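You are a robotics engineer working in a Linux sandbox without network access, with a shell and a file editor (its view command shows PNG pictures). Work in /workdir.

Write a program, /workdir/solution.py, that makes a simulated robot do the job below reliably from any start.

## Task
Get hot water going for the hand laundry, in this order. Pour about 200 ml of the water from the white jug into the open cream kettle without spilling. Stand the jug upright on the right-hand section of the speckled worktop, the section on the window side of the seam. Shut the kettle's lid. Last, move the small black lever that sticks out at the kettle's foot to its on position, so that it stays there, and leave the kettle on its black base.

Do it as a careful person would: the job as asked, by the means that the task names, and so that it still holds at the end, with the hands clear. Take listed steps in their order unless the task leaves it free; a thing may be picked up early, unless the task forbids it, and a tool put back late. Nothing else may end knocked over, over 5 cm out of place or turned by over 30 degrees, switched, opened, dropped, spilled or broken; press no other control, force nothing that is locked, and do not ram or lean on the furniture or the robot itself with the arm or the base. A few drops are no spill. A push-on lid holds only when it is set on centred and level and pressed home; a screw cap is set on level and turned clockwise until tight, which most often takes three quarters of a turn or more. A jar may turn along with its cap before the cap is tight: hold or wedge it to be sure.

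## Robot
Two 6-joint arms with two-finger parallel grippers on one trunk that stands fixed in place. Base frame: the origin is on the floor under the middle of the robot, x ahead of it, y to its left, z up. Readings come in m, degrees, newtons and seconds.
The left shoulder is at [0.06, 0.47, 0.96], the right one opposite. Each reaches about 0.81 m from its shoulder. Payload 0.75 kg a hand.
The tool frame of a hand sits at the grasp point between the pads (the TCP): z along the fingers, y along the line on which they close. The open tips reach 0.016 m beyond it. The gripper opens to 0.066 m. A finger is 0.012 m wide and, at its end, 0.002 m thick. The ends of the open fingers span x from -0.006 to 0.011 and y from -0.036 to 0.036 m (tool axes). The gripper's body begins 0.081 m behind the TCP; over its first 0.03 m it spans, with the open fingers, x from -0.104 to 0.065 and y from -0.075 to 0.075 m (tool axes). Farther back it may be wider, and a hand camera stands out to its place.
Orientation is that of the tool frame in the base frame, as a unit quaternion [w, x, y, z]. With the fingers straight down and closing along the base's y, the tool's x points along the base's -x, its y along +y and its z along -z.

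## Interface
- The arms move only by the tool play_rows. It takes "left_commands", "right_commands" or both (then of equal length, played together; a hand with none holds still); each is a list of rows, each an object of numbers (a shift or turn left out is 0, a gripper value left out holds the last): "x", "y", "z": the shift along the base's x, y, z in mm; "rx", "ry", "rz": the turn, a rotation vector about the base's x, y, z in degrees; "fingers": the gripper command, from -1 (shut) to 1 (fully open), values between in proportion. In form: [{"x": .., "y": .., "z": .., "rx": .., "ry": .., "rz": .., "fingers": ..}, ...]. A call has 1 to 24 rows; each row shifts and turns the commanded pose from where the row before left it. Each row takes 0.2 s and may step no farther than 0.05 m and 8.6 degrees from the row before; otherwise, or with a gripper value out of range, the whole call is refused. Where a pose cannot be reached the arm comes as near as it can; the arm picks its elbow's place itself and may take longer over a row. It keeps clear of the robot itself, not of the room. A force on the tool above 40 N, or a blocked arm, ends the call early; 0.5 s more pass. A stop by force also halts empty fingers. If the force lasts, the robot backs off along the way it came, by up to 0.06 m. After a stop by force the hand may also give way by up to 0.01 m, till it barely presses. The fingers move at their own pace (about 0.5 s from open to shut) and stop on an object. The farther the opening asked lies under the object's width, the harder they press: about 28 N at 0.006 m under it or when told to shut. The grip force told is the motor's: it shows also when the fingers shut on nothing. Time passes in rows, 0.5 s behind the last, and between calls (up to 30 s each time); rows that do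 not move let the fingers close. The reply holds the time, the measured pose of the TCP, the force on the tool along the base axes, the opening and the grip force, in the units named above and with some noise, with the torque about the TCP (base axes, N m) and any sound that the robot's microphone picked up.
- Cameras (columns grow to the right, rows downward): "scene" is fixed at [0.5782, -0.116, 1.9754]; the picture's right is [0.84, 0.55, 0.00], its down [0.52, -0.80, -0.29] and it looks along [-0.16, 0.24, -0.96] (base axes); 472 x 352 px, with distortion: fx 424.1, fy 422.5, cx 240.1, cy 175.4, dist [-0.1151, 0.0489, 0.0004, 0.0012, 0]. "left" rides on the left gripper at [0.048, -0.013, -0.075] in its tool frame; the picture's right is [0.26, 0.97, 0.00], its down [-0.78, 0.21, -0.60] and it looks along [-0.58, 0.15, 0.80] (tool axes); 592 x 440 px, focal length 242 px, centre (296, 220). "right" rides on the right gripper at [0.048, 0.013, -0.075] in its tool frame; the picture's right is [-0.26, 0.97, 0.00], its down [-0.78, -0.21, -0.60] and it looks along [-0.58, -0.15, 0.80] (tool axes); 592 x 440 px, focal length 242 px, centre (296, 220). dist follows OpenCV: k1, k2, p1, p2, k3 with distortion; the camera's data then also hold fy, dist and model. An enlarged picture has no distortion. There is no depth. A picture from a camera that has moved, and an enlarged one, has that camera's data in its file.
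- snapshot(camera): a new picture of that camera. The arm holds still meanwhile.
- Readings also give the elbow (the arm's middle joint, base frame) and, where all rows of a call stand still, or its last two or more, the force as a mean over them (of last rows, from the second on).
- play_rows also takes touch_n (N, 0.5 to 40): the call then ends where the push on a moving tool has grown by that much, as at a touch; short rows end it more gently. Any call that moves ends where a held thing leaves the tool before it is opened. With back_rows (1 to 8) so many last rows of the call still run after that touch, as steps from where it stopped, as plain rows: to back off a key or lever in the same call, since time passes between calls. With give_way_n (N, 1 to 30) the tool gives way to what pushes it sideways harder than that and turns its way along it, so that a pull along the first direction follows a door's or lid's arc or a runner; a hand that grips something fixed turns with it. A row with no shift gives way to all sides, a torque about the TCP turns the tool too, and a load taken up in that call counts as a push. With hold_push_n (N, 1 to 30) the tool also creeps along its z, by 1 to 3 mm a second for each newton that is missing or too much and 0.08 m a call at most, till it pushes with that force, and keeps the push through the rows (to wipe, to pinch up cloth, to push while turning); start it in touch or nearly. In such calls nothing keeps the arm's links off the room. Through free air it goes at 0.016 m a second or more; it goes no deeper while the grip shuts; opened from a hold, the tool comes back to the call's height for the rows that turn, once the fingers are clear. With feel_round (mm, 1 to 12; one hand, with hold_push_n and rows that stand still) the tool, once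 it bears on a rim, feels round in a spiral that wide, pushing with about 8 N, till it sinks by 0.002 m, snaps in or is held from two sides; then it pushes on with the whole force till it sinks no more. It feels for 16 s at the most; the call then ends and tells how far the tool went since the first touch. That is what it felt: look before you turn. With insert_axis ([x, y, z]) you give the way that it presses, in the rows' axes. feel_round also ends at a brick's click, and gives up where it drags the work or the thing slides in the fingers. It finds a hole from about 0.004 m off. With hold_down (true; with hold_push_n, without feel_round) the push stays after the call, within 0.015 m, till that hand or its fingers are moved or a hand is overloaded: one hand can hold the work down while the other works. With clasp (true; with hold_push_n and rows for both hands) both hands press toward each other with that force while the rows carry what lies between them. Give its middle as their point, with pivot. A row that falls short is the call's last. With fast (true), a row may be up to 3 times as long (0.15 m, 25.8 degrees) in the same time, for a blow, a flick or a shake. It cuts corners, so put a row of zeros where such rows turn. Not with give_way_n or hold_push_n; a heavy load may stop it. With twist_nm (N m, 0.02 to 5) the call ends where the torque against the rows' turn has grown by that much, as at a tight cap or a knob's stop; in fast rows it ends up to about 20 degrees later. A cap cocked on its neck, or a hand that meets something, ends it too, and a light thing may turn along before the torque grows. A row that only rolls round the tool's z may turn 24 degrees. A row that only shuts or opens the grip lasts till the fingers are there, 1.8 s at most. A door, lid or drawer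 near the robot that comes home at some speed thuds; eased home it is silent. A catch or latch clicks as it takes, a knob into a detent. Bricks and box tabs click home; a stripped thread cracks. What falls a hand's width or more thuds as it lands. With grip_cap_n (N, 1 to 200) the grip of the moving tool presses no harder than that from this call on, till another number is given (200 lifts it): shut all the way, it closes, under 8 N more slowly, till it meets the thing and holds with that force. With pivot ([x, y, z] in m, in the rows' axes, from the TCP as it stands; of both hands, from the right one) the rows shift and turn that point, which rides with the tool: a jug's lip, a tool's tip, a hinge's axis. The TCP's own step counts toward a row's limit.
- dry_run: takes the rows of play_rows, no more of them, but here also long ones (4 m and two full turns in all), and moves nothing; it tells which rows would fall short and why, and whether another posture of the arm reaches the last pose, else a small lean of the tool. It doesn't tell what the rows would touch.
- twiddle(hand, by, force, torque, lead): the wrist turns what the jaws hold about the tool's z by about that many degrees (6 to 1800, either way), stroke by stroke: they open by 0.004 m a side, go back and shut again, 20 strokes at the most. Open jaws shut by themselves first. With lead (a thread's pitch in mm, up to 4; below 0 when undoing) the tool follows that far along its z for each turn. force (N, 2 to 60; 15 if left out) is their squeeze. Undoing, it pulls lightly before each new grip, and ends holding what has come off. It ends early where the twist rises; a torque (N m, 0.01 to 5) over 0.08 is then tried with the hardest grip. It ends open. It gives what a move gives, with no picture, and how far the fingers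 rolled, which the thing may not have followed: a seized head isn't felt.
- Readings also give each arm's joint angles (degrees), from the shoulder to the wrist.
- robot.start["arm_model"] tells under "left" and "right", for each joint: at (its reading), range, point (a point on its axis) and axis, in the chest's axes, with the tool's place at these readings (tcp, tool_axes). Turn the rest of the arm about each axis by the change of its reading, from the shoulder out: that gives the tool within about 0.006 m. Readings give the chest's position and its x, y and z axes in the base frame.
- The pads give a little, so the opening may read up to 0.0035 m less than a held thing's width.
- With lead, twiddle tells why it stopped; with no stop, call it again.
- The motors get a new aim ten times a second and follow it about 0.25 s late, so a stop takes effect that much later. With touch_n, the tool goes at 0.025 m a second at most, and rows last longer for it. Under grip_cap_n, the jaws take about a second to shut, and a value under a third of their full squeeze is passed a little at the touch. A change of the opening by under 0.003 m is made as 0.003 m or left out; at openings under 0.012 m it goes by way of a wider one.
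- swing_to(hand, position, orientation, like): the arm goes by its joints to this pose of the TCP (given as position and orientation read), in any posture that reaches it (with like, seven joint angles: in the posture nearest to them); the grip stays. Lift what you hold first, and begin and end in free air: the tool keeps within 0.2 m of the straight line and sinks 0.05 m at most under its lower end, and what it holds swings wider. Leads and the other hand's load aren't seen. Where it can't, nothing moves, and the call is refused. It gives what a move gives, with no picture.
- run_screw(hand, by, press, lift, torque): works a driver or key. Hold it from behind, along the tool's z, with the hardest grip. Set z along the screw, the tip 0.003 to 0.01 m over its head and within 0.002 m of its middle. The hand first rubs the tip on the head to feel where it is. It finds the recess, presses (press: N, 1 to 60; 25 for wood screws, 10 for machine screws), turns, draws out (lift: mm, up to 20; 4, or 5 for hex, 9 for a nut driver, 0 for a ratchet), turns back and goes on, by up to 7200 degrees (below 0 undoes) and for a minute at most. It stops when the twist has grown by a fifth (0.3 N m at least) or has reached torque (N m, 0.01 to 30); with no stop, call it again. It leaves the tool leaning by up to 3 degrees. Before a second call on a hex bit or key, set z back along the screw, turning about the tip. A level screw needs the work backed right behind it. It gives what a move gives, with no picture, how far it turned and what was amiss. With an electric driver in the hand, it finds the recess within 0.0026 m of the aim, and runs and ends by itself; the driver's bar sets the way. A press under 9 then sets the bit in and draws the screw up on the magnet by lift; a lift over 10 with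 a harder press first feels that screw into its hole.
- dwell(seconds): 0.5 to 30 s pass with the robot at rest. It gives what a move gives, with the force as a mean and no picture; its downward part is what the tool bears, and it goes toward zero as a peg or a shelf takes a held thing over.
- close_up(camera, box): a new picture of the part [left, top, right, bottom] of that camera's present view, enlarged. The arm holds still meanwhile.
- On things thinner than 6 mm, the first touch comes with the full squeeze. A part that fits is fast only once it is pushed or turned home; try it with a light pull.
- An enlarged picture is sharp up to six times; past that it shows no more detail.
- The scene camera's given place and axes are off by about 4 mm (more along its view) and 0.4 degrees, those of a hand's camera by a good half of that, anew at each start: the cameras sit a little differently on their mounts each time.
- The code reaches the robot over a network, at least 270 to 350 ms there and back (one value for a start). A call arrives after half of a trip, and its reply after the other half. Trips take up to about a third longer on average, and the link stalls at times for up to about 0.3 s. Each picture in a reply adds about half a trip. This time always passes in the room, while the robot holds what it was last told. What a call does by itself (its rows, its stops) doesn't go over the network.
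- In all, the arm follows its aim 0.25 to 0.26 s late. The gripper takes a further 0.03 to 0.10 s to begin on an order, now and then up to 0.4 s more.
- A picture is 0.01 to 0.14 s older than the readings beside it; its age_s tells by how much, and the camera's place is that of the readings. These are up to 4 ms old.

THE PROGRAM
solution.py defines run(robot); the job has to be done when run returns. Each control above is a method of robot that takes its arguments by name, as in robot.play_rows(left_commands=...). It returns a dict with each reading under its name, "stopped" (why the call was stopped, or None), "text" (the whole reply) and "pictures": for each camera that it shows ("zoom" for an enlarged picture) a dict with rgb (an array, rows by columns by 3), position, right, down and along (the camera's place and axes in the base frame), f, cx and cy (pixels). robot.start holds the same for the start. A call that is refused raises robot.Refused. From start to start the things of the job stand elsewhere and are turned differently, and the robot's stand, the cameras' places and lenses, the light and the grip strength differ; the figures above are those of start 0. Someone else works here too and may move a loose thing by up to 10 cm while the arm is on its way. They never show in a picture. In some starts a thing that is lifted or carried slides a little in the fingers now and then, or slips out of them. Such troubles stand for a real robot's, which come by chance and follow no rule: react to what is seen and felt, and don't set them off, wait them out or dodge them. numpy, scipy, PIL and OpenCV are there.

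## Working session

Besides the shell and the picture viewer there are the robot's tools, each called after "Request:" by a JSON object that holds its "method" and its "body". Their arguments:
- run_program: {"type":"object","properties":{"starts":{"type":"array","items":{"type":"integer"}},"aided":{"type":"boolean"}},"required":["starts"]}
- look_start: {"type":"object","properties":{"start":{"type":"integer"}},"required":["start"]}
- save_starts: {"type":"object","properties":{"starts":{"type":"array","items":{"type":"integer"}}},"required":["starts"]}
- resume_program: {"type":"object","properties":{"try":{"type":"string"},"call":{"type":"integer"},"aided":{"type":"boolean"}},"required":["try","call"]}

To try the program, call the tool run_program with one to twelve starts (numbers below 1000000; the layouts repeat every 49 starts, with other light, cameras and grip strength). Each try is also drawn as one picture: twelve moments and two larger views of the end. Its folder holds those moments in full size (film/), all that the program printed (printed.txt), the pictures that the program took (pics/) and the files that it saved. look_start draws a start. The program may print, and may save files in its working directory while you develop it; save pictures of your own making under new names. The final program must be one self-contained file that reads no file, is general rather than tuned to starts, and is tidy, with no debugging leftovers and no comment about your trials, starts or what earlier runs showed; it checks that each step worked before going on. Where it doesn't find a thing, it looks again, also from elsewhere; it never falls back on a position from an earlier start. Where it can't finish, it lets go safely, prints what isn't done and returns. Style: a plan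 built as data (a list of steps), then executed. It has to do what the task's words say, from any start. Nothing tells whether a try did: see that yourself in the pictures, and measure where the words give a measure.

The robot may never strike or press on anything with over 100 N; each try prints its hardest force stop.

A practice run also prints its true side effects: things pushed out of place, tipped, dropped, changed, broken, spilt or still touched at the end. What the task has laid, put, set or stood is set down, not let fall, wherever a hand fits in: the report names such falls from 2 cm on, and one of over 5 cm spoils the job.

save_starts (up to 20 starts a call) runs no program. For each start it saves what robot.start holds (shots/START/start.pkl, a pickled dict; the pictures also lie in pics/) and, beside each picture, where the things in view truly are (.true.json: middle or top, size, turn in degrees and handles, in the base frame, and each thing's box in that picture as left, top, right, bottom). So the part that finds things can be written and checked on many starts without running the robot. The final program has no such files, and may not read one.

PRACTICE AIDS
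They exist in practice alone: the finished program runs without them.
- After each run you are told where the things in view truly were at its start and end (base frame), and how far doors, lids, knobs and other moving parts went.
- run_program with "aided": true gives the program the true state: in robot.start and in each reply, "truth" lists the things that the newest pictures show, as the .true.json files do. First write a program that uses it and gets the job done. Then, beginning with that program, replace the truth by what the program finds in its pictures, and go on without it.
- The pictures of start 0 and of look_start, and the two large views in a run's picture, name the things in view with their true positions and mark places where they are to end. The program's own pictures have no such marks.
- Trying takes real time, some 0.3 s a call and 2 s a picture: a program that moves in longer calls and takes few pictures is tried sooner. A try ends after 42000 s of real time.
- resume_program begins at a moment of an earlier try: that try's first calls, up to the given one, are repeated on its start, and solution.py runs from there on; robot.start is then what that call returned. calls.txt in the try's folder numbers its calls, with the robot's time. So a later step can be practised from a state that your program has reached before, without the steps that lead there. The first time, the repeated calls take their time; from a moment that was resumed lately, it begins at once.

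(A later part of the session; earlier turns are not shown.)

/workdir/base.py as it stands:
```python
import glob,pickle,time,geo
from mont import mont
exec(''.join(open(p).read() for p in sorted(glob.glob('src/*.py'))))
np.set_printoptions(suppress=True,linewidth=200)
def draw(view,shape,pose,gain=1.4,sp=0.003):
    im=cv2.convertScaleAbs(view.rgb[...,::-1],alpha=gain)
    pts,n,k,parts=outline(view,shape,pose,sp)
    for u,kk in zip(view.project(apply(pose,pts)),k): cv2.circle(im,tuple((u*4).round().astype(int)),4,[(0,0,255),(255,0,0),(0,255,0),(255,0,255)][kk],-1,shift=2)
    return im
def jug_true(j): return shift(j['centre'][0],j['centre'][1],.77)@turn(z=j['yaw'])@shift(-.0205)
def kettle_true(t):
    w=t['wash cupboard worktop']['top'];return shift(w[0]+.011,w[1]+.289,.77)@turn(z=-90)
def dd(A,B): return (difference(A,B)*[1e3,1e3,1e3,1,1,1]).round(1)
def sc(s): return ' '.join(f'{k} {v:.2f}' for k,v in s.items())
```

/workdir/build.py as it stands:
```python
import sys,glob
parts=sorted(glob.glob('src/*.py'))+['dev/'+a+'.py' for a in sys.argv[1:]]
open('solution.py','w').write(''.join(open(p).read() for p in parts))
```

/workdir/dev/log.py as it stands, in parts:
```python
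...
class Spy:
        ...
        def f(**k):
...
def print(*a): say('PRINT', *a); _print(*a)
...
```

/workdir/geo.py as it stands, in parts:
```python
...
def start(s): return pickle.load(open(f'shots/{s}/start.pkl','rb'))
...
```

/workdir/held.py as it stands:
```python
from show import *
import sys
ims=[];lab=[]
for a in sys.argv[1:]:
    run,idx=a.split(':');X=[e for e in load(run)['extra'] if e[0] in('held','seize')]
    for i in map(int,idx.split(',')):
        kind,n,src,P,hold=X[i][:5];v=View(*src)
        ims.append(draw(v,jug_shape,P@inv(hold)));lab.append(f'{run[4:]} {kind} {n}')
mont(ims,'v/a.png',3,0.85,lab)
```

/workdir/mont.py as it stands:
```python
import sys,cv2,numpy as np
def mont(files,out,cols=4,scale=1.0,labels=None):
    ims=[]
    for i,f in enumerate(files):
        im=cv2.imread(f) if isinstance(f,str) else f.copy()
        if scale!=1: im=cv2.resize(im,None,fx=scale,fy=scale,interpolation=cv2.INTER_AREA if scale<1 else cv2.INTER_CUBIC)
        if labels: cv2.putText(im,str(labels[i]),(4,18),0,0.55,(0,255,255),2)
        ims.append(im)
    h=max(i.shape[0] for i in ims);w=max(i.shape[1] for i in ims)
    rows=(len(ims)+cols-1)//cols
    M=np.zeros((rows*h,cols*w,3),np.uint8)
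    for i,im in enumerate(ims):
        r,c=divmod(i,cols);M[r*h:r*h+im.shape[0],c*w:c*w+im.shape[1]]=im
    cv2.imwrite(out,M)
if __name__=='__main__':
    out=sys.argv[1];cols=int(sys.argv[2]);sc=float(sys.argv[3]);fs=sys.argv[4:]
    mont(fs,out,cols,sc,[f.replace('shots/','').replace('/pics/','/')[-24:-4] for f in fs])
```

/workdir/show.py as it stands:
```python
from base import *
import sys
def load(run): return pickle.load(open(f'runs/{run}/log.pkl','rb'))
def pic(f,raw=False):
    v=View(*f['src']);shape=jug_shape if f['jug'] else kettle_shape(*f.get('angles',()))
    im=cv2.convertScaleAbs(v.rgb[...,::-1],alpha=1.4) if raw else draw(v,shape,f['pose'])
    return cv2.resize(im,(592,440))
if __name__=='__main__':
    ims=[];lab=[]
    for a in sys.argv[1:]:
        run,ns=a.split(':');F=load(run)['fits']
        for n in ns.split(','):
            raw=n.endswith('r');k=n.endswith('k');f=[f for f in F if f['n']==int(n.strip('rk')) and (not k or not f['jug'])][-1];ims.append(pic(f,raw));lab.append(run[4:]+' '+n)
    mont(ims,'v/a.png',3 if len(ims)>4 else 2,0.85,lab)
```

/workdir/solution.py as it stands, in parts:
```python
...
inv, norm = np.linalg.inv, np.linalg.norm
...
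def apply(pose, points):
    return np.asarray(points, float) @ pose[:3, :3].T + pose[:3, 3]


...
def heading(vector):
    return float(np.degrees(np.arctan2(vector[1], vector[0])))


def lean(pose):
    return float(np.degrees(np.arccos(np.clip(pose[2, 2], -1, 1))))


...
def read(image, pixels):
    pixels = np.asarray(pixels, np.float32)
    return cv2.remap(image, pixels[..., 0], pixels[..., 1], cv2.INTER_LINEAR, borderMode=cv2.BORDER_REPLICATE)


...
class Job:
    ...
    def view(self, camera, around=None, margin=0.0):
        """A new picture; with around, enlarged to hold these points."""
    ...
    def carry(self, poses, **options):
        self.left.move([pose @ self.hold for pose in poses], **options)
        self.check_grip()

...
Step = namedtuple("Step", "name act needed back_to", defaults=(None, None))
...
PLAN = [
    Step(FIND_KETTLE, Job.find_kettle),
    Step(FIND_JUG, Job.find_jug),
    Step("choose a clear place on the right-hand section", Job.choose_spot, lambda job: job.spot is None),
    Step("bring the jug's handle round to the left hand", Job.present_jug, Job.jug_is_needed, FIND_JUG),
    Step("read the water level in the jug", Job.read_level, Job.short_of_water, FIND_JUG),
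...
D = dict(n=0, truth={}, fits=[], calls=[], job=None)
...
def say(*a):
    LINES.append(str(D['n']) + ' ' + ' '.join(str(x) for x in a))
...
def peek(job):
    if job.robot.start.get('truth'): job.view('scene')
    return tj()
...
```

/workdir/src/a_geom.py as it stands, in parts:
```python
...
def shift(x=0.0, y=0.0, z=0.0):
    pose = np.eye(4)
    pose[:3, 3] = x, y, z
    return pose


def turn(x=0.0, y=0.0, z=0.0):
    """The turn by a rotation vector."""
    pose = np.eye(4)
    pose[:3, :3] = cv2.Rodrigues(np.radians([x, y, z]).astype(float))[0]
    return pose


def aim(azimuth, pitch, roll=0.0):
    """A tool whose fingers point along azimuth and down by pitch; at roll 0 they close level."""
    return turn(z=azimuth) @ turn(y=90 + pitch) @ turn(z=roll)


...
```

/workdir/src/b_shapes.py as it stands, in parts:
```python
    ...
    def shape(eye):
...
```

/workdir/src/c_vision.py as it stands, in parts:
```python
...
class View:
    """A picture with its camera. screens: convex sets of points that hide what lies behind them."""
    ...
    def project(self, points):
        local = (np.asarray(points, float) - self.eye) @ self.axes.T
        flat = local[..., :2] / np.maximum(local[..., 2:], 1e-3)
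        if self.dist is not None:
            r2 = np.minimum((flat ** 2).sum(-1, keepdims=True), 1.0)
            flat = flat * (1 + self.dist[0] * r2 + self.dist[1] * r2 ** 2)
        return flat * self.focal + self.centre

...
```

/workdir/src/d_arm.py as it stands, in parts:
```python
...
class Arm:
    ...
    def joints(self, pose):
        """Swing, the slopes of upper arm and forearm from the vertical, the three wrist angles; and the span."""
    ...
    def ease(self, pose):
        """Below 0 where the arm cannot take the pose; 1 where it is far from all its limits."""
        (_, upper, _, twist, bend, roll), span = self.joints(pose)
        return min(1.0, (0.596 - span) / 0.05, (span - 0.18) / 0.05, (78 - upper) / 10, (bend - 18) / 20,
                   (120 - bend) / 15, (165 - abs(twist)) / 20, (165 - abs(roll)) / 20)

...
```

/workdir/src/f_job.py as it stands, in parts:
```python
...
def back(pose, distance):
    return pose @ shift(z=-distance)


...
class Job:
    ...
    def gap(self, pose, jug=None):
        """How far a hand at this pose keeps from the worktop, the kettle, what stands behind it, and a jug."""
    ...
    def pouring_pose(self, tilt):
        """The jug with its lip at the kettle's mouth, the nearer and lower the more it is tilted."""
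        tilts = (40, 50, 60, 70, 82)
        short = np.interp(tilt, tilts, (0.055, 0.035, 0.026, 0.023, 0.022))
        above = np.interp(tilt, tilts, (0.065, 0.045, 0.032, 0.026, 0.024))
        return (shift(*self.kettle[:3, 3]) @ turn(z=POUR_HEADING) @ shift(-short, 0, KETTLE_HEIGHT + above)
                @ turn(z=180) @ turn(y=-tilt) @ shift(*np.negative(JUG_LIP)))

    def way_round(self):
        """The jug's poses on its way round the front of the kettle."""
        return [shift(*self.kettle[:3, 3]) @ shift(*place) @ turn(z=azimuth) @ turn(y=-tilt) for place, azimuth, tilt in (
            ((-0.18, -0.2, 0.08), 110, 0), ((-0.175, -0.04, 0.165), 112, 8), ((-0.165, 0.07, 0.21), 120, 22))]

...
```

View /workdir/v/a.png

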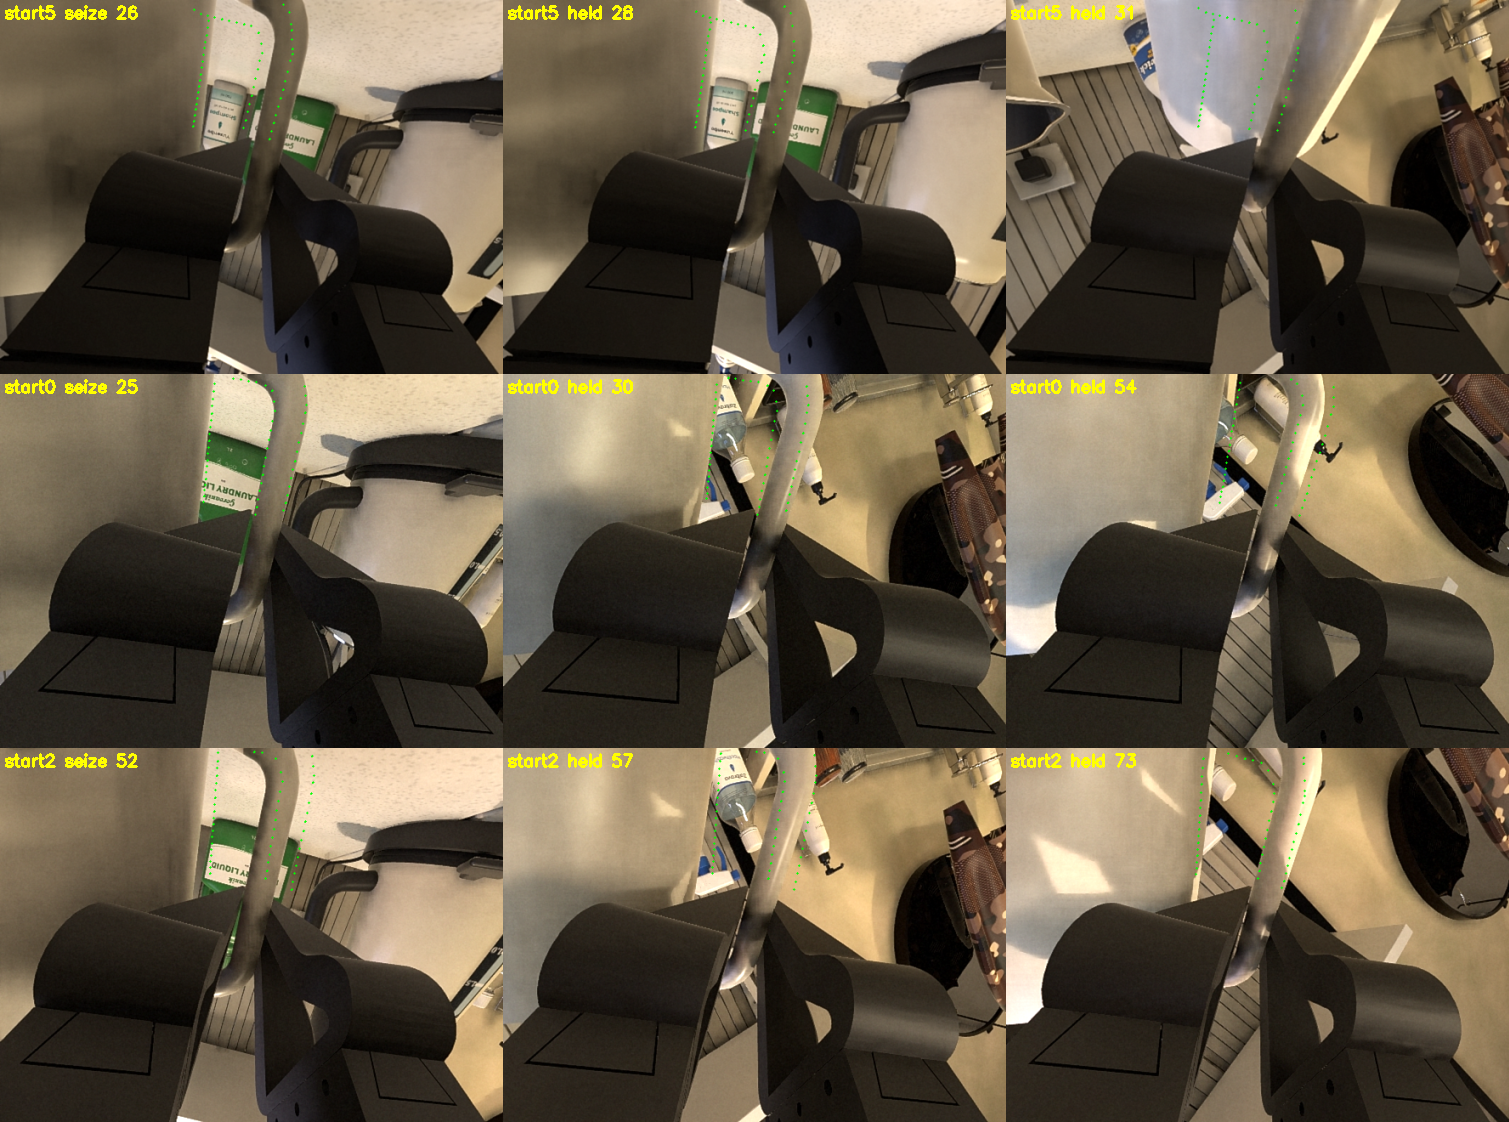

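```bash
cd /workdir
cat > t16.py <<'E'
from base import *
import pickle
class R: start=pickle.load(open('shots/0/start.pkl','rb'))
job=Job(R);arm=job.left
for ky,kx in((.277,.57),(.227,.57),(.277,.52),(.227,.52)):
  job.kettle=shift(kx,ky,.77)@turn(z=-90)
  for az,pitch in((260,0),(250,0),(260,-6)):
    G=shift(0.0755,0,0.1307)@aim(az,pitch,-90)@shift(z=.003)
    out=[]
    for hh in (70,85,100,115,130):
        J=shift(kx-.135,ky-.29,.77)@turn(z=hh)
        out.append(f'{hh}:{min(arm.ease(p) for p in (J@G,back(J@G,.09))):.2f}/{min(job.gap(p) for p in (J@G,back(J@G,.09)))*1e3:.0f}')
    path=job.way_round()+[job.pouring_pose(t) for t in (40,60,80)]
    print(kx,ky,az,pitch,' '.join(out),'| path',[f'{arm.ease(p@G):.2f}/{job.gap(p@G)*1e3:.0f}' for p in path])
    if ky==.277 and kx==.57 and az==260 and pitch==0:
        for p in [shift(kx-.135,ky-.29,.77)@turn(z=100)]+path: print('    ',arm.joints(p@G)[0].round(),arm.joints(p@G)[1].round(3),(p@G)[:3,3].round(3))
E
python t16.py
```

```text
0.57 0.277 260 0 70:0.61/39 85:1.00/39 100:1.00/39 115:1.00/39 130:-0.03/39 | path ['1.00/119', '0.81/120', '-0.64/152', '0.15/119', '1.00/55', '1.00/27']
     [-68.  55. 141. 107.  76. 127.] 0.445 [0.425 0.061 0.901]
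     [-73.  36. 139.  95.  85. 130.] 0.373 [0.367 0.148 0.981]
     [-61.   3. 128.  99.  76. 149.] 0.28 [0.377 0.29  1.075]
     [-49.  -8. 114.  95.  70. 178.] 0.294 [0.397 0.366 1.129]
     [ -35.    1.  112.   93.   67. -162.] 0.342 [0.46  0.413 1.129]
     [ -38.   13.  109.   87.   71. -137.] 0.409 [0.501 0.364 1.132]
     [ -40.   23.  102.   83.   77. -110.] 0.47 [0.533 0.326 1.147]
0.57 0.277 250 0 70:-0.24/39 85:1.00/39 100:1.00/39 115:1.00/39 130:1.00/39 | path ['1.00/119', '0.88/120', '-0.64/151', '0.51/129', '1.00/61', '1.00/34']
0.57 0.277 260 -6 70:0.51/17 85:1.00/17 100:1.00/17 115:1.00/17 130:-0.43/17 | path ['1.00/106', '1.00/118', '-0.32/153', '-0.17/124', '1.00/57', '1.00/28']
0.57 0.227 260 0 70:0.92/39 85:1.00/39 100:1.00/39 115:0.72/39 130:-1.74/39 | path ['1.00/119', '0.73/120', '-0.63/152', '0.18/119', '1.00/55', '1.00/27']
0.57 0.227 250 0 70:0.06/39 85:1.00/39 100:1.00/39 115:1.00/39 130:-0.10/39 | path ['1.00/119', '0.81/120', '-0.71/151', '0.47/129', '1.00/61', '1.00/34']
0.57 0.227 260 -6 70:0.78/17 85:1.00/17 100:1.00/17 115:0.32/17 130:-2.02/17 | path ['1.00/106', '0.99/118', '-0.35/153', '-0.10/124', '1.00/57', '1.00/28']
0.52 0.277 260 0 70:0.90/39 85:1.00/39 100:1.00/39 115:1.00/39 130:0.10/39 | path ['1.00/119', '0.78/120', '-0.73/152', '0.17/119', '1.00/55', '1.00/27']
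0.52 0.277 250 0 70:0.07/39 85:1.00/39 100:1.00/39 115:1.00/39 130:0.97/39 | path ['1.00/119', '0.74/120', '-0.49/151', '0.56/129', '1.00/61', '1.00/34']
0.52 0.277 260 -6 70:0.80/17 85:1.00/17 100:1.00/17 115:1.00/17 130:-0.29/17 | path ['1.00/106', '1.00/118', '-0.47/153', '-0.09/124', '1.00/57', '1.00/28']
0.52 0.227 260 0 70:1.00/39 85:1.00/39 100:1.00/39 115:0.79/39 130:-1.75/39 | path ['1.00/119', '0.74/120', '-0.64/152', '0.14/119', '1.00/55', '1.00/27']
0.52 0.227 250 0 70:0.36/39 85:1.00/39 100:1.00/39 115:1.00/39 130:-0.01/39 | path ['1.00/119', '0.75/120', '-0.66/151', '0.44/129', '1.00/61', '1.00/34']
0.52 0.227 260 -6 70:1.00/17 85:1.00/17 100:1.00/17 115:0.40/17 130:-2.02/17 | path ['1.00/106', '0.97/118', '-0.41/153', '-0.08/124', '1.00/57', '1.00/28']
```

```bash
cd /workdir && sed -i 's/shift(0.0755,0,0.1307)@aim(az,pitch,-90)/shift(0.0715,0,0.1307)@aim(az,pitch,90)/; s/for az,pitch in((260,0),(250,0),(260,-6))/for az,pitch in((260,0),(250,0),(260,-4))/; s/(.57),(.227,.57),(.277,.52),(.227,.52)/(.57),(.227,.52)/' t16.py && python t16.py
```

```text
0.57 0.277 260 0 70:0.64/39 85:1.00/39 100:1.00/39 115:1.00/39 130:-0.13/39 | path ['1.00/119', '1.00/118', '1.00/148', '1.00/91', '1.00/38', '1.00/11']
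     [-68.  56. 140. 107.  76. -52.] 0.449 [0.426 0.057 0.901]
     [-73.  36. 139.  95.  85. -49.] 0.377 [0.368 0.145 0.981]
     [-61.   4. 128.  99.  76. -31.] 0.283 [0.378 0.286 1.074]
     [-49.  -7. 114.  95.  70.  -3.] 0.296 [0.399 0.363 1.128]
     [-35.   2. 113.  93.  67.  17.] 0.343 [0.462 0.411 1.127]
     [-38.  14. 109.  87.  71.  42.] 0.409 [0.502 0.362 1.129]
     [-40.  24. 102.  83.  76.  70.] 0.469 [0.533 0.325 1.143]
0.57 0.277 250 0 70:-0.21/39 85:1.00/39 100:1.00/39 115:1.00/39 130:0.97/39 | path ['1.00/119', '1.00/118', '1.00/147', '1.00/111', '1.00/54', '1.00/25']
0.57 0.277 260 -4 70:0.57/24 85:1.00/24 100:1.00/24 115:1.00/24 130:-0.40/24 | path ['1.00/110', '1.00/117', '1.00/149', '1.00/95', '1.00/45', '1.00/17']
0.57 0.227 260 0 70:0.95/39 85:1.00/39 100:1.00/39 115:0.64/39 130:-1.74/39 | path ['1.00/119', '1.00/118', '1.00/148', '1.00/91', '1.00/38', '1.00/11']
0.57 0.227 250 0 70:0.09/39 85:1.00/39 100:1.00/39 115:1.00/39 130:-0.20/39 | path ['1.00/119', '1.00/118', '1.00/147', '1.00/111', '1.00/54', '1.00/25']
0.57 0.227 260 -4 70:0.85/24 85:1.00/24 100:1.00/24 115:0.38/24 130:-1.92/24 | path ['1.00/110', '1.00/117', '1.00/149', '1.00/95', '1.00/45', '1.00/17']
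0.52 0.277 260 0 70:0.93/39 85:1.00/39 100:1.00/39 115:1.00/39 130:0.01/39 | path ['1.00/119', '1.00/118', '1.00/148', '1.00/91', '1.00/38', '1.00/11']
0.52 0.277 250 0 70:0.11/39 85:1.00/39 100:1.00/39 115:1.00/39 130:0.98/39 | path ['1.00/119', '1.00/118', '1.00/147', '1.00/111', '1.00/54', '1.00/25']
0.52 0.277 260 -4 70:0.86/24 85:1.00/24 100:1.00/24 115:1.00/24 130:-0.25/24 | path ['1.00/110', '1.00/117', '1.00/149', '1.00/95', '1.00/45', '1.00/17']
0.52 0.227 260 0 70:1.00/39 85:1.00/39 100:1.00/39 115:0.72/39 130:-1.74/39 | path ['1.00/119', '1.00/118', '1.00/148', '1.00/91', '1.00/38', '1.00/11']
0.52 0.227 250 0 70:0.39/39 85:1.00/39 100:1.00/39 115:1.00/39 130:-0.11/39 | path ['1.00/119', '1.00/118', '1.00/147', '1.00/111', '1.00/54', '1.00/25']
0.52 0.227 260 -4 70:1.00/24 85:1.00/24 100:1.00/24 115:0.46/24 130:-1.93/24 | path ['1.00/110', '1.00/117', '1.00/149', '1.00/95', '1.00/45', '1.00/17']
```

```bash
cd /workdir && cp dev/tail.py dev/cal.py && cat > dev/tail.py <<'E'
HANDLE_GRASP = shift(0.0715, 0, 0.1307) @ aim(254, 0, 90) @ shift(z=0.003)
HANDLE_HEADING = 105.0
D['extra'] = []
def look(s, tag):
    v = s.view('left'); D['extra'].append(('held', D['n'], v.src, s.left.pose, s.hold))
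    t = peek(s); J = s.left.pose @ inv(s.hold)
    say('HOLD', tag, 'est', apply(J, [.0205, 0, .0725]).round(3), round(heading(J[:3, 0])), round(lean(J), 1), 'true', t, 'w', s.left.opening)
_sz = Job.seize
def sz(s, arm, seen):
    _sz(s, arm, seen)
    if arm is s.left: look(s, 'seize')
Job.seize = sz
def shuttle(s):
    look(s, 'lift')
    for k in range(3):
        way = s.way_round() + [s.pouring_pose(40)]
        for i, p in list(enumerate(way)) + list(enumerate(way))[-2::-1]:
            s.carry([p], step=0.018, angle=4); look(s, f'{k}.{i}')
PLAN[:] = PLAN[:4] + [PLAN[5], Step('shuttle', shuttle), PLAN[7], Step('end', lambda s: 1 / 0)]
TRIES = 1
E
python build.py log tail && python -c "import ast;ast.parse(open('solution.py').read())"
```

```text
(no output)
```

Request:
{"method": "run_program", "body": {"starts": [5,2], "aided": true}}

```text
start 5: the program ran to its end; ended at 140 s after 107 calls; force stops 0; side effects: none; picture: runs/013_start5/film.png
truly, at the start (base frame, m): white jug middle [0.358, 0.018, 0.843], turned 91.0 degrees; kettle middle [0.57, 0.246, 0.884], turned -90.0 degrees; wash cupboard worktop top [0.559, -0.012, 0.77], turned -90.0 degrees; kettle lid middle [0.571, 0.224, 1.042], turned to 81.8 degrees (shut 0.0, open 82.0); kettle switch middle [0.473, 0.222, 0.808], turned to 0.0 degrees (shut 0.0, open 14.0)
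truly, at the end (base frame, m): white jug middle [0.429, 0.023, 0.843], turned 103.0 degrees; kettle middle [0.57, 0.246, 0.884], turned -90.0 degrees; wash cupboard worktop top [0.559, -0.012, 0.77], turned -90.0 degrees; kettle lid middle [0.571, 0.224, 1.042], turned to 81.8 degrees (shut 0.0, open 82.0); kettle switch middle [0.473, 0.222, 0.808], turned to 0.0 degrees (shut 0.0, open 14.0)
truly, parts that move: kettle lid turns from 0 (shut) to 82 (open) degrees: 81.8 at the start, 81.8 to 81.8 on the way, 81.8 at the end; kettle switch turns from 0 (shut) to 14 (open) degrees: 0 at the start, 0 to 0 on the way, 0 at the end; top drawer unit drawer slides from 0 (shut) to 415 (open) mm: 0 at the start, 0 to 0 on the way, 0 at the end; wash cupboard drawer slides from 0 (shut) to 415 (open) mm: 0 at the start, 0 to 0 on the way, 0 at the end; shampoo bottle flip lid turns from 0 (shut) to 150 (open) degrees: -0 at the start, -0 to -0 on the way, -0 at the end; spray bottle trigger turns from 0 (shut) to 20 (open) degrees: -0 at the start, -0 to -0 on the way, -0 at the end; shower gel bottle flip lid turns from 0 (shut) to 150 (open) degrees: -0 at the start, -0 to -0 on the way, -0 at the end
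EXC ZeroDivisionError('division by zero')
ml None None

start 2: the program ran to its end; ended at 181 s after 130 calls; force stops 0; side effects: none; picture: runs/013_start2/film.png
truly, at the start (base frame, m): white jug middle [0.36, 0.006, 0.843], turned 69.0 degrees; kettle middle [0.57, 0.196, 0.884], turned -90.0 degrees; wash cupboard worktop top [0.559, -0.062, 0.77], turned -90.0 degrees; kettle lid middle [0.571, 0.174, 1.042], turned to 81.8 degrees (shut 0.0, open 82.0); kettle switch middle [0.473, 0.172, 0.808], turned to 0.0 degrees (shut 0.0, open 14.0)
truly, at the end (base frame, m): white jug middle [0.379, -0.006, 0.843], turned 118.0 degrees; kettle middle [0.57, 0.196, 0.884], turned -90.0 degrees; wash cupboard worktop top [0.559, -0.062, 0.77], turned -90.0 degrees; kettle lid middle [0.571, 0.174, 1.042], turned to 81.8 degrees (shut 0.0, open 82.0); kettle switch middle [0.473, 0.172, 0.808], turned to 0.0 degrees (shut 0.0, open 14.0); bar of soap middle [0.398, 0.745, 0.824], turned -90.0 degrees
truly, parts that move: kettle lid turns from 0 (shut) to 82 (open) degrees: 81.8 at the start, 81.8 to 81.8 on the way, 81.8 at the end; kettle switch turns from 0 (shut) to 14 (open) degrees: 0 at the start, 0 to 0 on the way, 0 at the end; wash cupboard drawer slides from 0 (shut) to 415 (open) mm: 0 at the start, 0 to 0 on the way, 0 at the end; shampoo bottle flip lid turns from 0 (shut) to 150 (open) degrees: -0 at the start, -0 to -0 on the way, -0 at the end; shower gel bottle flip lid turns from 0 (shut) to 150 (open) degrees: -0 at the start, -0 to -0 on the way, -0 at the end; spray bottle trigger turns from 0 (shut) to 20 (open) degrees: -0 at the start, -0 to -0 on the way, -0 at the end
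EXC ZeroDivisionError('division by zero')
ml None None
```

```bash
cd /workdir && for s in 5 2; do echo == $s; grep -E 'HOLD|TEXT|PRINT|let go|close_in \[' runs/013_start$s/dev.txt | cut -c1-150; done; python held.py 013_start5:0,1,5 013_start2:0,1,5
```

```text
== 5
9    TEXT None ["left hand out of reach, approached as far as the arm can: row 13 (row 13: the arm would meet the robot's body; short by 0.008 m and 0
10   match jug close_in [ -2.4 -19.9  10.9  -3.5  -0.2  -1.4] all 0.77 body 0.90 handle 0.68
12   match jug close_in [-2.3  3.3 -0.6  0.7  0.9  0.2] all 0.72 body 0.95 handle 0.57
22 HOLD seize est [0.354 0.004 0.853] 90 0.0 true ([0.358, 0.021, 0.845], 91.0, 2, [0.77, 0.92]) w 0.0073
25 HOLD lift est [0.355 0.008 0.882] 90 3.6 true ([0.357, 0.03, 0.872], 91.0, 10, [0.786, 0.957]) w 0.0071
28 HOLD 0.0 est [0.371 0.102 0.908] 109 3.7 true ([0.373, 0.131, 0.892], 116.0, 18, [0.796, 0.987]) w 0.0099
31 HOLD 0.1 est [0.381 0.249 1.004] 111 10.3 true ([0.379, 0.278, 0.989], 118.0, 25, [0.889, 1.09]) w 0.0099
34 HOLD 0.2 est [0.396 0.343 1.048] 119 24.8 true ([0.391, 0.369, 1.039], 123.0, 37, [0.93, 1.147]) w 0.0095
37 HOLD 0.3 est [0.447 0.41  1.05 ] 128 40.9 true ([0.437, 0.436, 1.048], 134.0, 53, [0.937, 1.158]) w 0.0092
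40 HOLD 0.2 est [0.4   0.343 1.05 ] 119 24.5 true ([0.394, 0.365, 1.043], 120.0, 34, [0.936, 1.149]) w 0.0084
43 HOLD 0.1 est [0.381 0.254 1.013] 111 9.4 true ([0.38, 0.277, 1.0], 114.0, 19, [0.903, 1.097]) w 0.0084
46 HOLD 0.0 est [0.372 0.108 0.921] 109 3.0 true ([0.374, 0.131, 0.906], 112.0, 13, [0.815, 0.998]) w 0.0084
49 HOLD 1.0 est [0.372 0.107 0.92 ] 109 2.9 true ([0.374, 0.131, 0.906], 112.0, 13, [0.815, 0.998]) w 0.0084
52 HOLD 1.1 est [0.381 0.249 1.005] 111 10.3 true ([0.379, 0.272, 0.993], 114.0, 20, [0.895, 1.092]) w 0.0084
55 HOLD 1.2 est [0.397 0.344 1.046] 119 25.1 true ([0.392, 0.367, 1.038], 120.0, 34, [0.931, 1.145]) w 0.0084
58 HOLD 1.3 est [0.446 0.413 1.05 ] 128 40.8 true ([0.438, 0.435, 1.048], 130.0, 50, [0.939, 1.158]) w 0.0084
61 HOLD 1.2 est [0.4   0.344 1.051] 119 24.1 true ([0.395, 0.366, 1.043], 120.0, 33, [0.937, 1.15]) w 0.0084
64 HOLD 1.1 est [0.379 0.254 1.013] 112 9.3 true ([0.377, 0.276, 1.0], 114.0, 19, [0.903, 1.097]) w 0.0084
67 HOLD 1.0 est [0.372 0.108 0.921] 109 3.1 true ([0.374, 0.131, 0.907], 112.0, 13, [0.816, 0.999]) w 0.0084
70 HOLD 2.0 est [0.373 0.107 0.921] 109 2.7 true ([0.374, 0.131, 0.907], 112.0, 13, [0.816, 0.999]) w 0.0084
73 HOLD 2.1 est [0.38  0.252 1.005] 111 10.4 true ([0.379, 0.276, 0.993], 114.0, 20, [0.895, 1.091]) w 0.0084
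76 HOLD 2.2 est [0.396 0.345 1.046] 119 24.8 true ([0.391, 0.367, 1.039], 121.0, 34, [0.932, 1.146]) w 0.0084
79 HOLD 2.3 est [0.446 0.411 1.048] 128 40.8 true ([0.438, 0.433, 1.046], 130.0, 50, [0.936, 1.155]) w 0.0084
82 HOLD 2.2 est [0.4   0.344 1.05 ] 119 24.4 true ([0.396, 0.363, 1.044], 119.0, 30, [0.939, 1.149]) w 0.0073
85 HOLD 2.1 est [0.38  0.255 1.014] 111 9.3 true ([0.38, 0.275, 1.004], 112.0, 16, [0.909, 1.098]) w 0.0073
88 HOLD 2.0 est [0.374 0.107 0.921] 109 2.9 true ([0.377, 0.128, 0.909], 111.0, 10, [0.82, 0.997]) w 0.0073
100    TEXT None ["left hand out of reach, approached as far as the arm can: row 1 (row 1: the arm can't take that pose from this posture; short by 0.
103 let go ([0.429, 0.023, 0.843], 103.0, 0, [0.77, 0.915])
== 2
9   match jug close_in [-9.6  7.5  0.4  1.1 -0.5 -3.7] all 0.97 body 1.00 handle 0.80 rim 0.99
17 HOLD seize est [0.358 0.016 0.843] 65 0.0 true ([0.357, 0.008, 0.843], 64.0, 0, [0.77, 0.916]) w 0.0053
31 let go ([0.424, -0.038, 0.843], 99.0, 0, [0.77, 0.915])
38   match jug close_in [12.8 10.   8.   2.2 -3.4  1.9] all 0.81 body 0.90 handle 0.73
40   match jug close_in [ 0.8 -0.9 -1.6 -0.1 -0.4  0.2] all 0.82 body 0.88 handle 0.78
46 HOLD seize est [ 0.442 -0.026  0.849] 101 0.0 true ([0.424, -0.036, 0.843], 99.0, 0, [0.77, 0.915]) w 0.0079
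49 HOLD lift est [ 0.442 -0.022  0.871] 101 4.2 true ([0.423, -0.029, 0.862], 99.0, 8, [0.779, 0.945]) w 0.0074
52 HOLD 0.0 est [0.388 0.055 0.897] 110 4.7 true ([0.37, 0.047, 0.889], 107.0, 8, [0.805, 0.973]) w 0.0074
55 HOLD 0.1 est [0.395 0.2   0.996] 112 11.0 true ([0.378, 0.191, 0.989], 109.0, 15, [0.897, 1.081]) w 0.0074
58 HOLD 0.2 est [0.412 0.293 1.039] 119 25.3 true ([0.397, 0.282, 1.035], 116.0, 29, [0.932, 1.138]) w 0.0074
61 HOLD 0.3 est [0.46  0.362 1.045] 128 41.3 true ([0.449, 0.35, 1.041], 125.0, 45, [0.932, 1.151]) w 0.0074
64 HOLD 0.2 est [0.415 0.292 1.043] 119 25.0 true ([0.4, 0.28, 1.039], 116.0, 28, [0.936, 1.142]) w 0.0074
67 HOLD 0.1 est [0.394 0.201 1.008] 111 9.8 true ([0.377, 0.192, 1.001], 109.0, 13, [0.911, 1.091]) w 0.0074
70 HOLD 0.0 est [0.386 0.057 0.914] 109 3.3 true ([0.369, 0.048, 0.905], 107.0, 7, [0.823, 0.988]) w 0.0074
73 HOLD 1.0 est [0.386 0.056 0.914] 109 3.2 true ([0.369, 0.049, 0.905], 107.0, 7, [0.823, 0.988]) w 0.0074
76 HOLD 1.1 est [0.394 0.2   0.995] 112 11.1 true ([0.377, 0.191, 0.988], 109.0, 15, [0.896, 1.08]) w 0.0074
79 HOLD 1.2 est [0.411 0.293 1.038] 119 25.3 true ([0.397, 0.282, 1.035], 116.0, 29, [0.931, 1.138]) w 0.0074
82 HOLD 1.3 est [0.461 0.363 1.045] 128 41.3 true ([0.45, 0.351, 1.041], 125.0, 44, [0.932, 1.15]) w 0.0074
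85 HOLD 1.2 est [0.413 0.292 1.044] 119 25.0 true ([0.398, 0.28, 1.04], 116.0, 28, [0.936, 1.143]) w 0.0074
88 HOLD 1.1 est [0.395 0.204 1.007] 112 10.2 true ([0.378, 0.194, 1.0], 109.0, 14, [0.91, 1.091]) w 0.0074
91 HOLD 1.0 est [0.386 0.055 0.914] 109 3.2 true ([0.369, 0.047, 0.905], 107.0, 7, [0.823, 0.987]) w 0.0074
94 HOLD 2.0 est [0.386 0.054 0.914] 109 3.0 true ([0.368, 0.047, 0.905], 107.0, 7, [0.823, 0.987]) w 0.0074
97 HOLD 2.1 est [0.395 0.199 0.995] 112 11.0 true ([0.375, 0.192, 0.988], 110.0, 16, [0.896, 1.081]) w 0.0067
100 HOLD 2.2 est [0.411 0.293 1.04 ] 119 25.3 true ([0.394, 0.283, 1.037], 117.0, 29, [0.933, 1.141]) w 0.0065
103 HOLD 2.3 est [0.46  0.362 1.044] 129 41.5 true ([0.446, 0.351, 1.042], 127.0, 45, [0.933, 1.151]) w 0.0065
106 HOLD 2.2 est [0.414 0.293 1.042] 119 25.0 true ([0.396, 0.282, 1.038], 117.0, 29, [0.935, 1.141]) w 0.0065
109 HOLD 2.1 est [0.394 0.203 1.009] 111 9.7 true ([0.374, 0.194, 1.002], 110.0, 14, [0.911, 1.092]) w 0.0065
112 HOLD 2.0 est [0.385 0.056 0.916] 110 3.1 true ([0.365, 0.049, 0.907], 109.0, 7, [0.824, 0.99]) w 0.0065
126 let go ([0.375, -0.026, 0.843], 139.0, 0, [0.77, 0.916])
```

View /workdir/v/a.png

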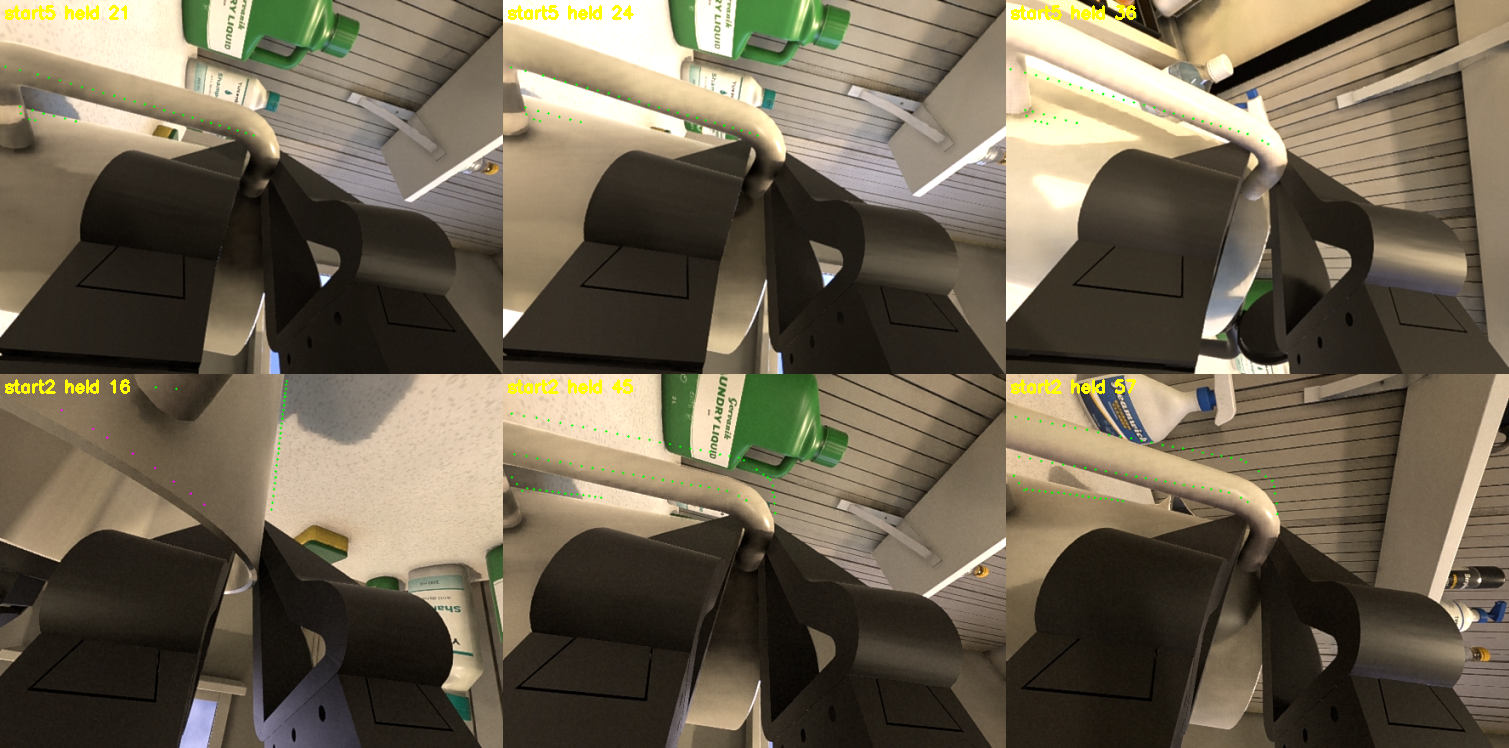

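```bash
cd /workdir
awk '$1>=113' runs/013_start2/dev.txt | cut -c1-170 | head -19; awk '$1>=36 && $1<=47' runs/013_start2/dev.txt | cut -c1-170; cat > t17.py <<'E'
from show import *
ims=[];lab=[]
L=load('012_start2')
for e in L['extra']:
    if e[0]=='gauge':
        n=e[1];k=[f for f in L['fits'] if not f['jug'] and f['n']>n and f['src'][1]!=()][0];v=View(*e[2]);P=k['pose']
        A=np.radians(np.arange(-120,-86,.4));Z=np.arange(.10,0.04,-.0002);ZZ,AA=np.meshgrid(Z,A,indexing='ij');R=.0796-(ZZ-.0334)*.1137
        im=read(v.rgb,v.project(apply(P,np.stack([R*np.cos(AA),R*np.sin(AA),ZZ],-1))))
        ims.append(cv2.convertScaleAbs(im[...,::-1],alpha=1.8));lab.append(f'{e[3]} {e[4]}')
mont(ims,'v/a.png',20,0.9,lab)
a=cv2.imread('v/a.png')
ims=[pic([f for f in L['fits'] if f['n']==n and f['jug']][0],True) for n in (74,81,96,117,124,131)]
mont(ims,'v/b.png',3,.85,[str(n) for n in (64,67,72,78,81,88)])
b=cv2.imread('v/b.png');w=max(a.shape[1],b.shape[1])
cv2.imwrite('v/a.png',np.vstack([np.pad(x,((0,0),(0,w-x.shape[1]),(0,0))) for x in (a,b)]))
E
python t17.py
```

```text
113       . ['carry', 'bring_back'] 6 l p [412.  11. 952.] lag [ -3.6   5.9 -10.    2.3   2.   -0.2] F [-8. 17.  2.] w 0.0065
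114       . ['set_down', 'bring_back'] 3 l p [416.   4. 926.] lag [ -3.2   5.  -10.8   2.7   2.6  -0.7] F [-6. 16.  4.] w 0.0065
115       . ['set_down', 'bring_back'] 2 l p [417.   4. 921.] lag [ -2.4   4.9 -10.1   2.6   2.5  -0.5] F [-4. 14.  5.] w 0.0065
116       . ['set_down', 'bring_back'] 2 l p [417.   5. 917.] lag [-2.7  5.3 -9.3  2.4  2.3 -0.6] F [-5. 16.  4.] w 0.0065
117       . ['set_down', 'bring_back'] 2 l p [417.   3. 916.] lag [-2.2  4.  -6.   1.5  2.1 -0.6] F [-5. 16.  5.] w 0.0065
118       . ['set_down', 'bring_back'] 2 l p [417.   3. 914.] lag [-2.3  3.7 -2.5  0.8  1.8 -0.6] F [-5. 16.  7.] w 0.0065
119       . ['set_down', 'bring_back'] 2 l p [417.   4. 912.] lag [-2.4  4.4  0.2  0.   1.5 -0.5] F [-4. 15.  8.] w 0.0065
120       . ['set_down', 'bring_back'] 2 l p [418.   5. 910.] lag [-1.6  5.3  3.  -0.6  1.3 -0.4] F [-5. 13.  9.] w 0.0065
121       . ['set_down', 'bring_back'] 2 l p [419.   4. 908.] lag [-0.7  4.4  6.4 -0.9  0.9 -0.5] F [-4. 15. 11.] w 0.0065
122       . ['set_down', 'bring_back'] 2 l p [419.   3. 908.] lag [-0.5  3.8 11.6 -0.9  0.4 -0.6] F [-5. 14. 14.] w 0.0065
123       . ['grip', 'let_go'] 1 l p [418.   5. 895.] lag [-1.3  5.6 -1.2  0.8  1.1 -0.3] F [-5. 16.  7.] w 0.0406
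124       . ['let_go', 'set_down'] 3 l p [399.   8. 892.] lag [  0.    4.4 -18.5   2.4   1.7  -0.5] F [  6. -16.  -9.] w 0.0408
125       . ['let_go', 'set_down'] 4 l p [331.   9. 893.] lag [  1.7   4.  -11.7   1.9   1.1  -0.6] F [  5. -15.  -8.] w 0.041
126 let go ([0.375, -0.026, 0.843], 139.0, 0, [0.77, 0.916])
127       . ['travel', 'park'] 24 l p [ 394.  412. 1115.] lag [ 94.4 -58.  -44.8  31.8   3.8  -4.6] F [ 1. -1. -9.] w 0.0406
128       . ['travel', 'park'] 9 l p [ 301.  472. 1161.] lag [ 1.2  2.4  1.3 -0.8  0.9 -0. ] F [12.  0. 10.] w 0.0406
130   match jug search [-0.3  0.2 -1.5 -0.1  0.   0.5] all 0.96 body 1.00 handle 0.89 rim 0.95
130 found jug [ 0.394 -0.021  0.77 ] 116 true [ 5.7  3.  -0.5  0.   0.  -1.5]
130 Traceback (most recent call last):
36       . ['travel', 'close_in'] 24 l p [394. 143. 994.] lag [ 59.  116.8  92.8  -6.7   6.4  29.7] F [ 0. -4.  5.] w 0.0403
37       . ['travel', 'close_in'] 10 l p [332.  32. 901.] lag [-3.6  5.2  0.2  1.2  1.  -0.4] F [-4. 13.  6.] w 0.0403
38   match jug close_in [12.8 10.   8.   2.2 -3.4  1.9] all 0.81 body 0.90 handle 0.73
39       . ['close_in', 'take_jug'] 3 l p [383.  23. 905.] lag [-3.7  4.1 -3.2  0.9  1.4 -0.9] F [-4. 14.  7.] w 0.0403
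40   match jug close_in [ 0.8 -0.9 -1.6 -0.1 -0.4  0.2] all 0.82 body 0.88 handle 0.78
41       . ['close_in', 'take_jug'] 3 l p [415.  20. 908.] lag [-3.8  4.7 -3.   0.9  1.  -0.8] F [-7. 14.  6.] w 0.0403
42       . ['settle', 'close_in'] 2 l p [428.  18. 908.] lag [-3.1  4.5 -3.3  0.9  1.1 -0.4] F [-7. 14.  7.] w 0.0403
43       . ['grip', 'seize'] 1 l p [429.  18. 908.] lag [-2.4  3.5 -3.2 -0.1  1.4 -0.8] F [-5.  9.  4.] w 0.0079
44 seized l p [429.  18. 908.] lag [-2.4  3.5 -3.2 -0.1  1.4 -0.8] F [-5.  9.  4.] w 0.0079 ([0.424, -0.036, 0.843], 99.0, 0, [0.77, 0.915])
46 HOLD seize est [ 0.442 -0.026  0.849] 101 0.0 true ([0.424, -0.036, 0.843], 99.0, 0, [0.77, 0.915]) w 0.0079
47       . ['take_jug'] 6 l p [429.  17. 934.] lag [ -1.7   3.4 -32.8   3.9   2.5  -0.7] F [  6. -17. -16.] w 0.0074
```

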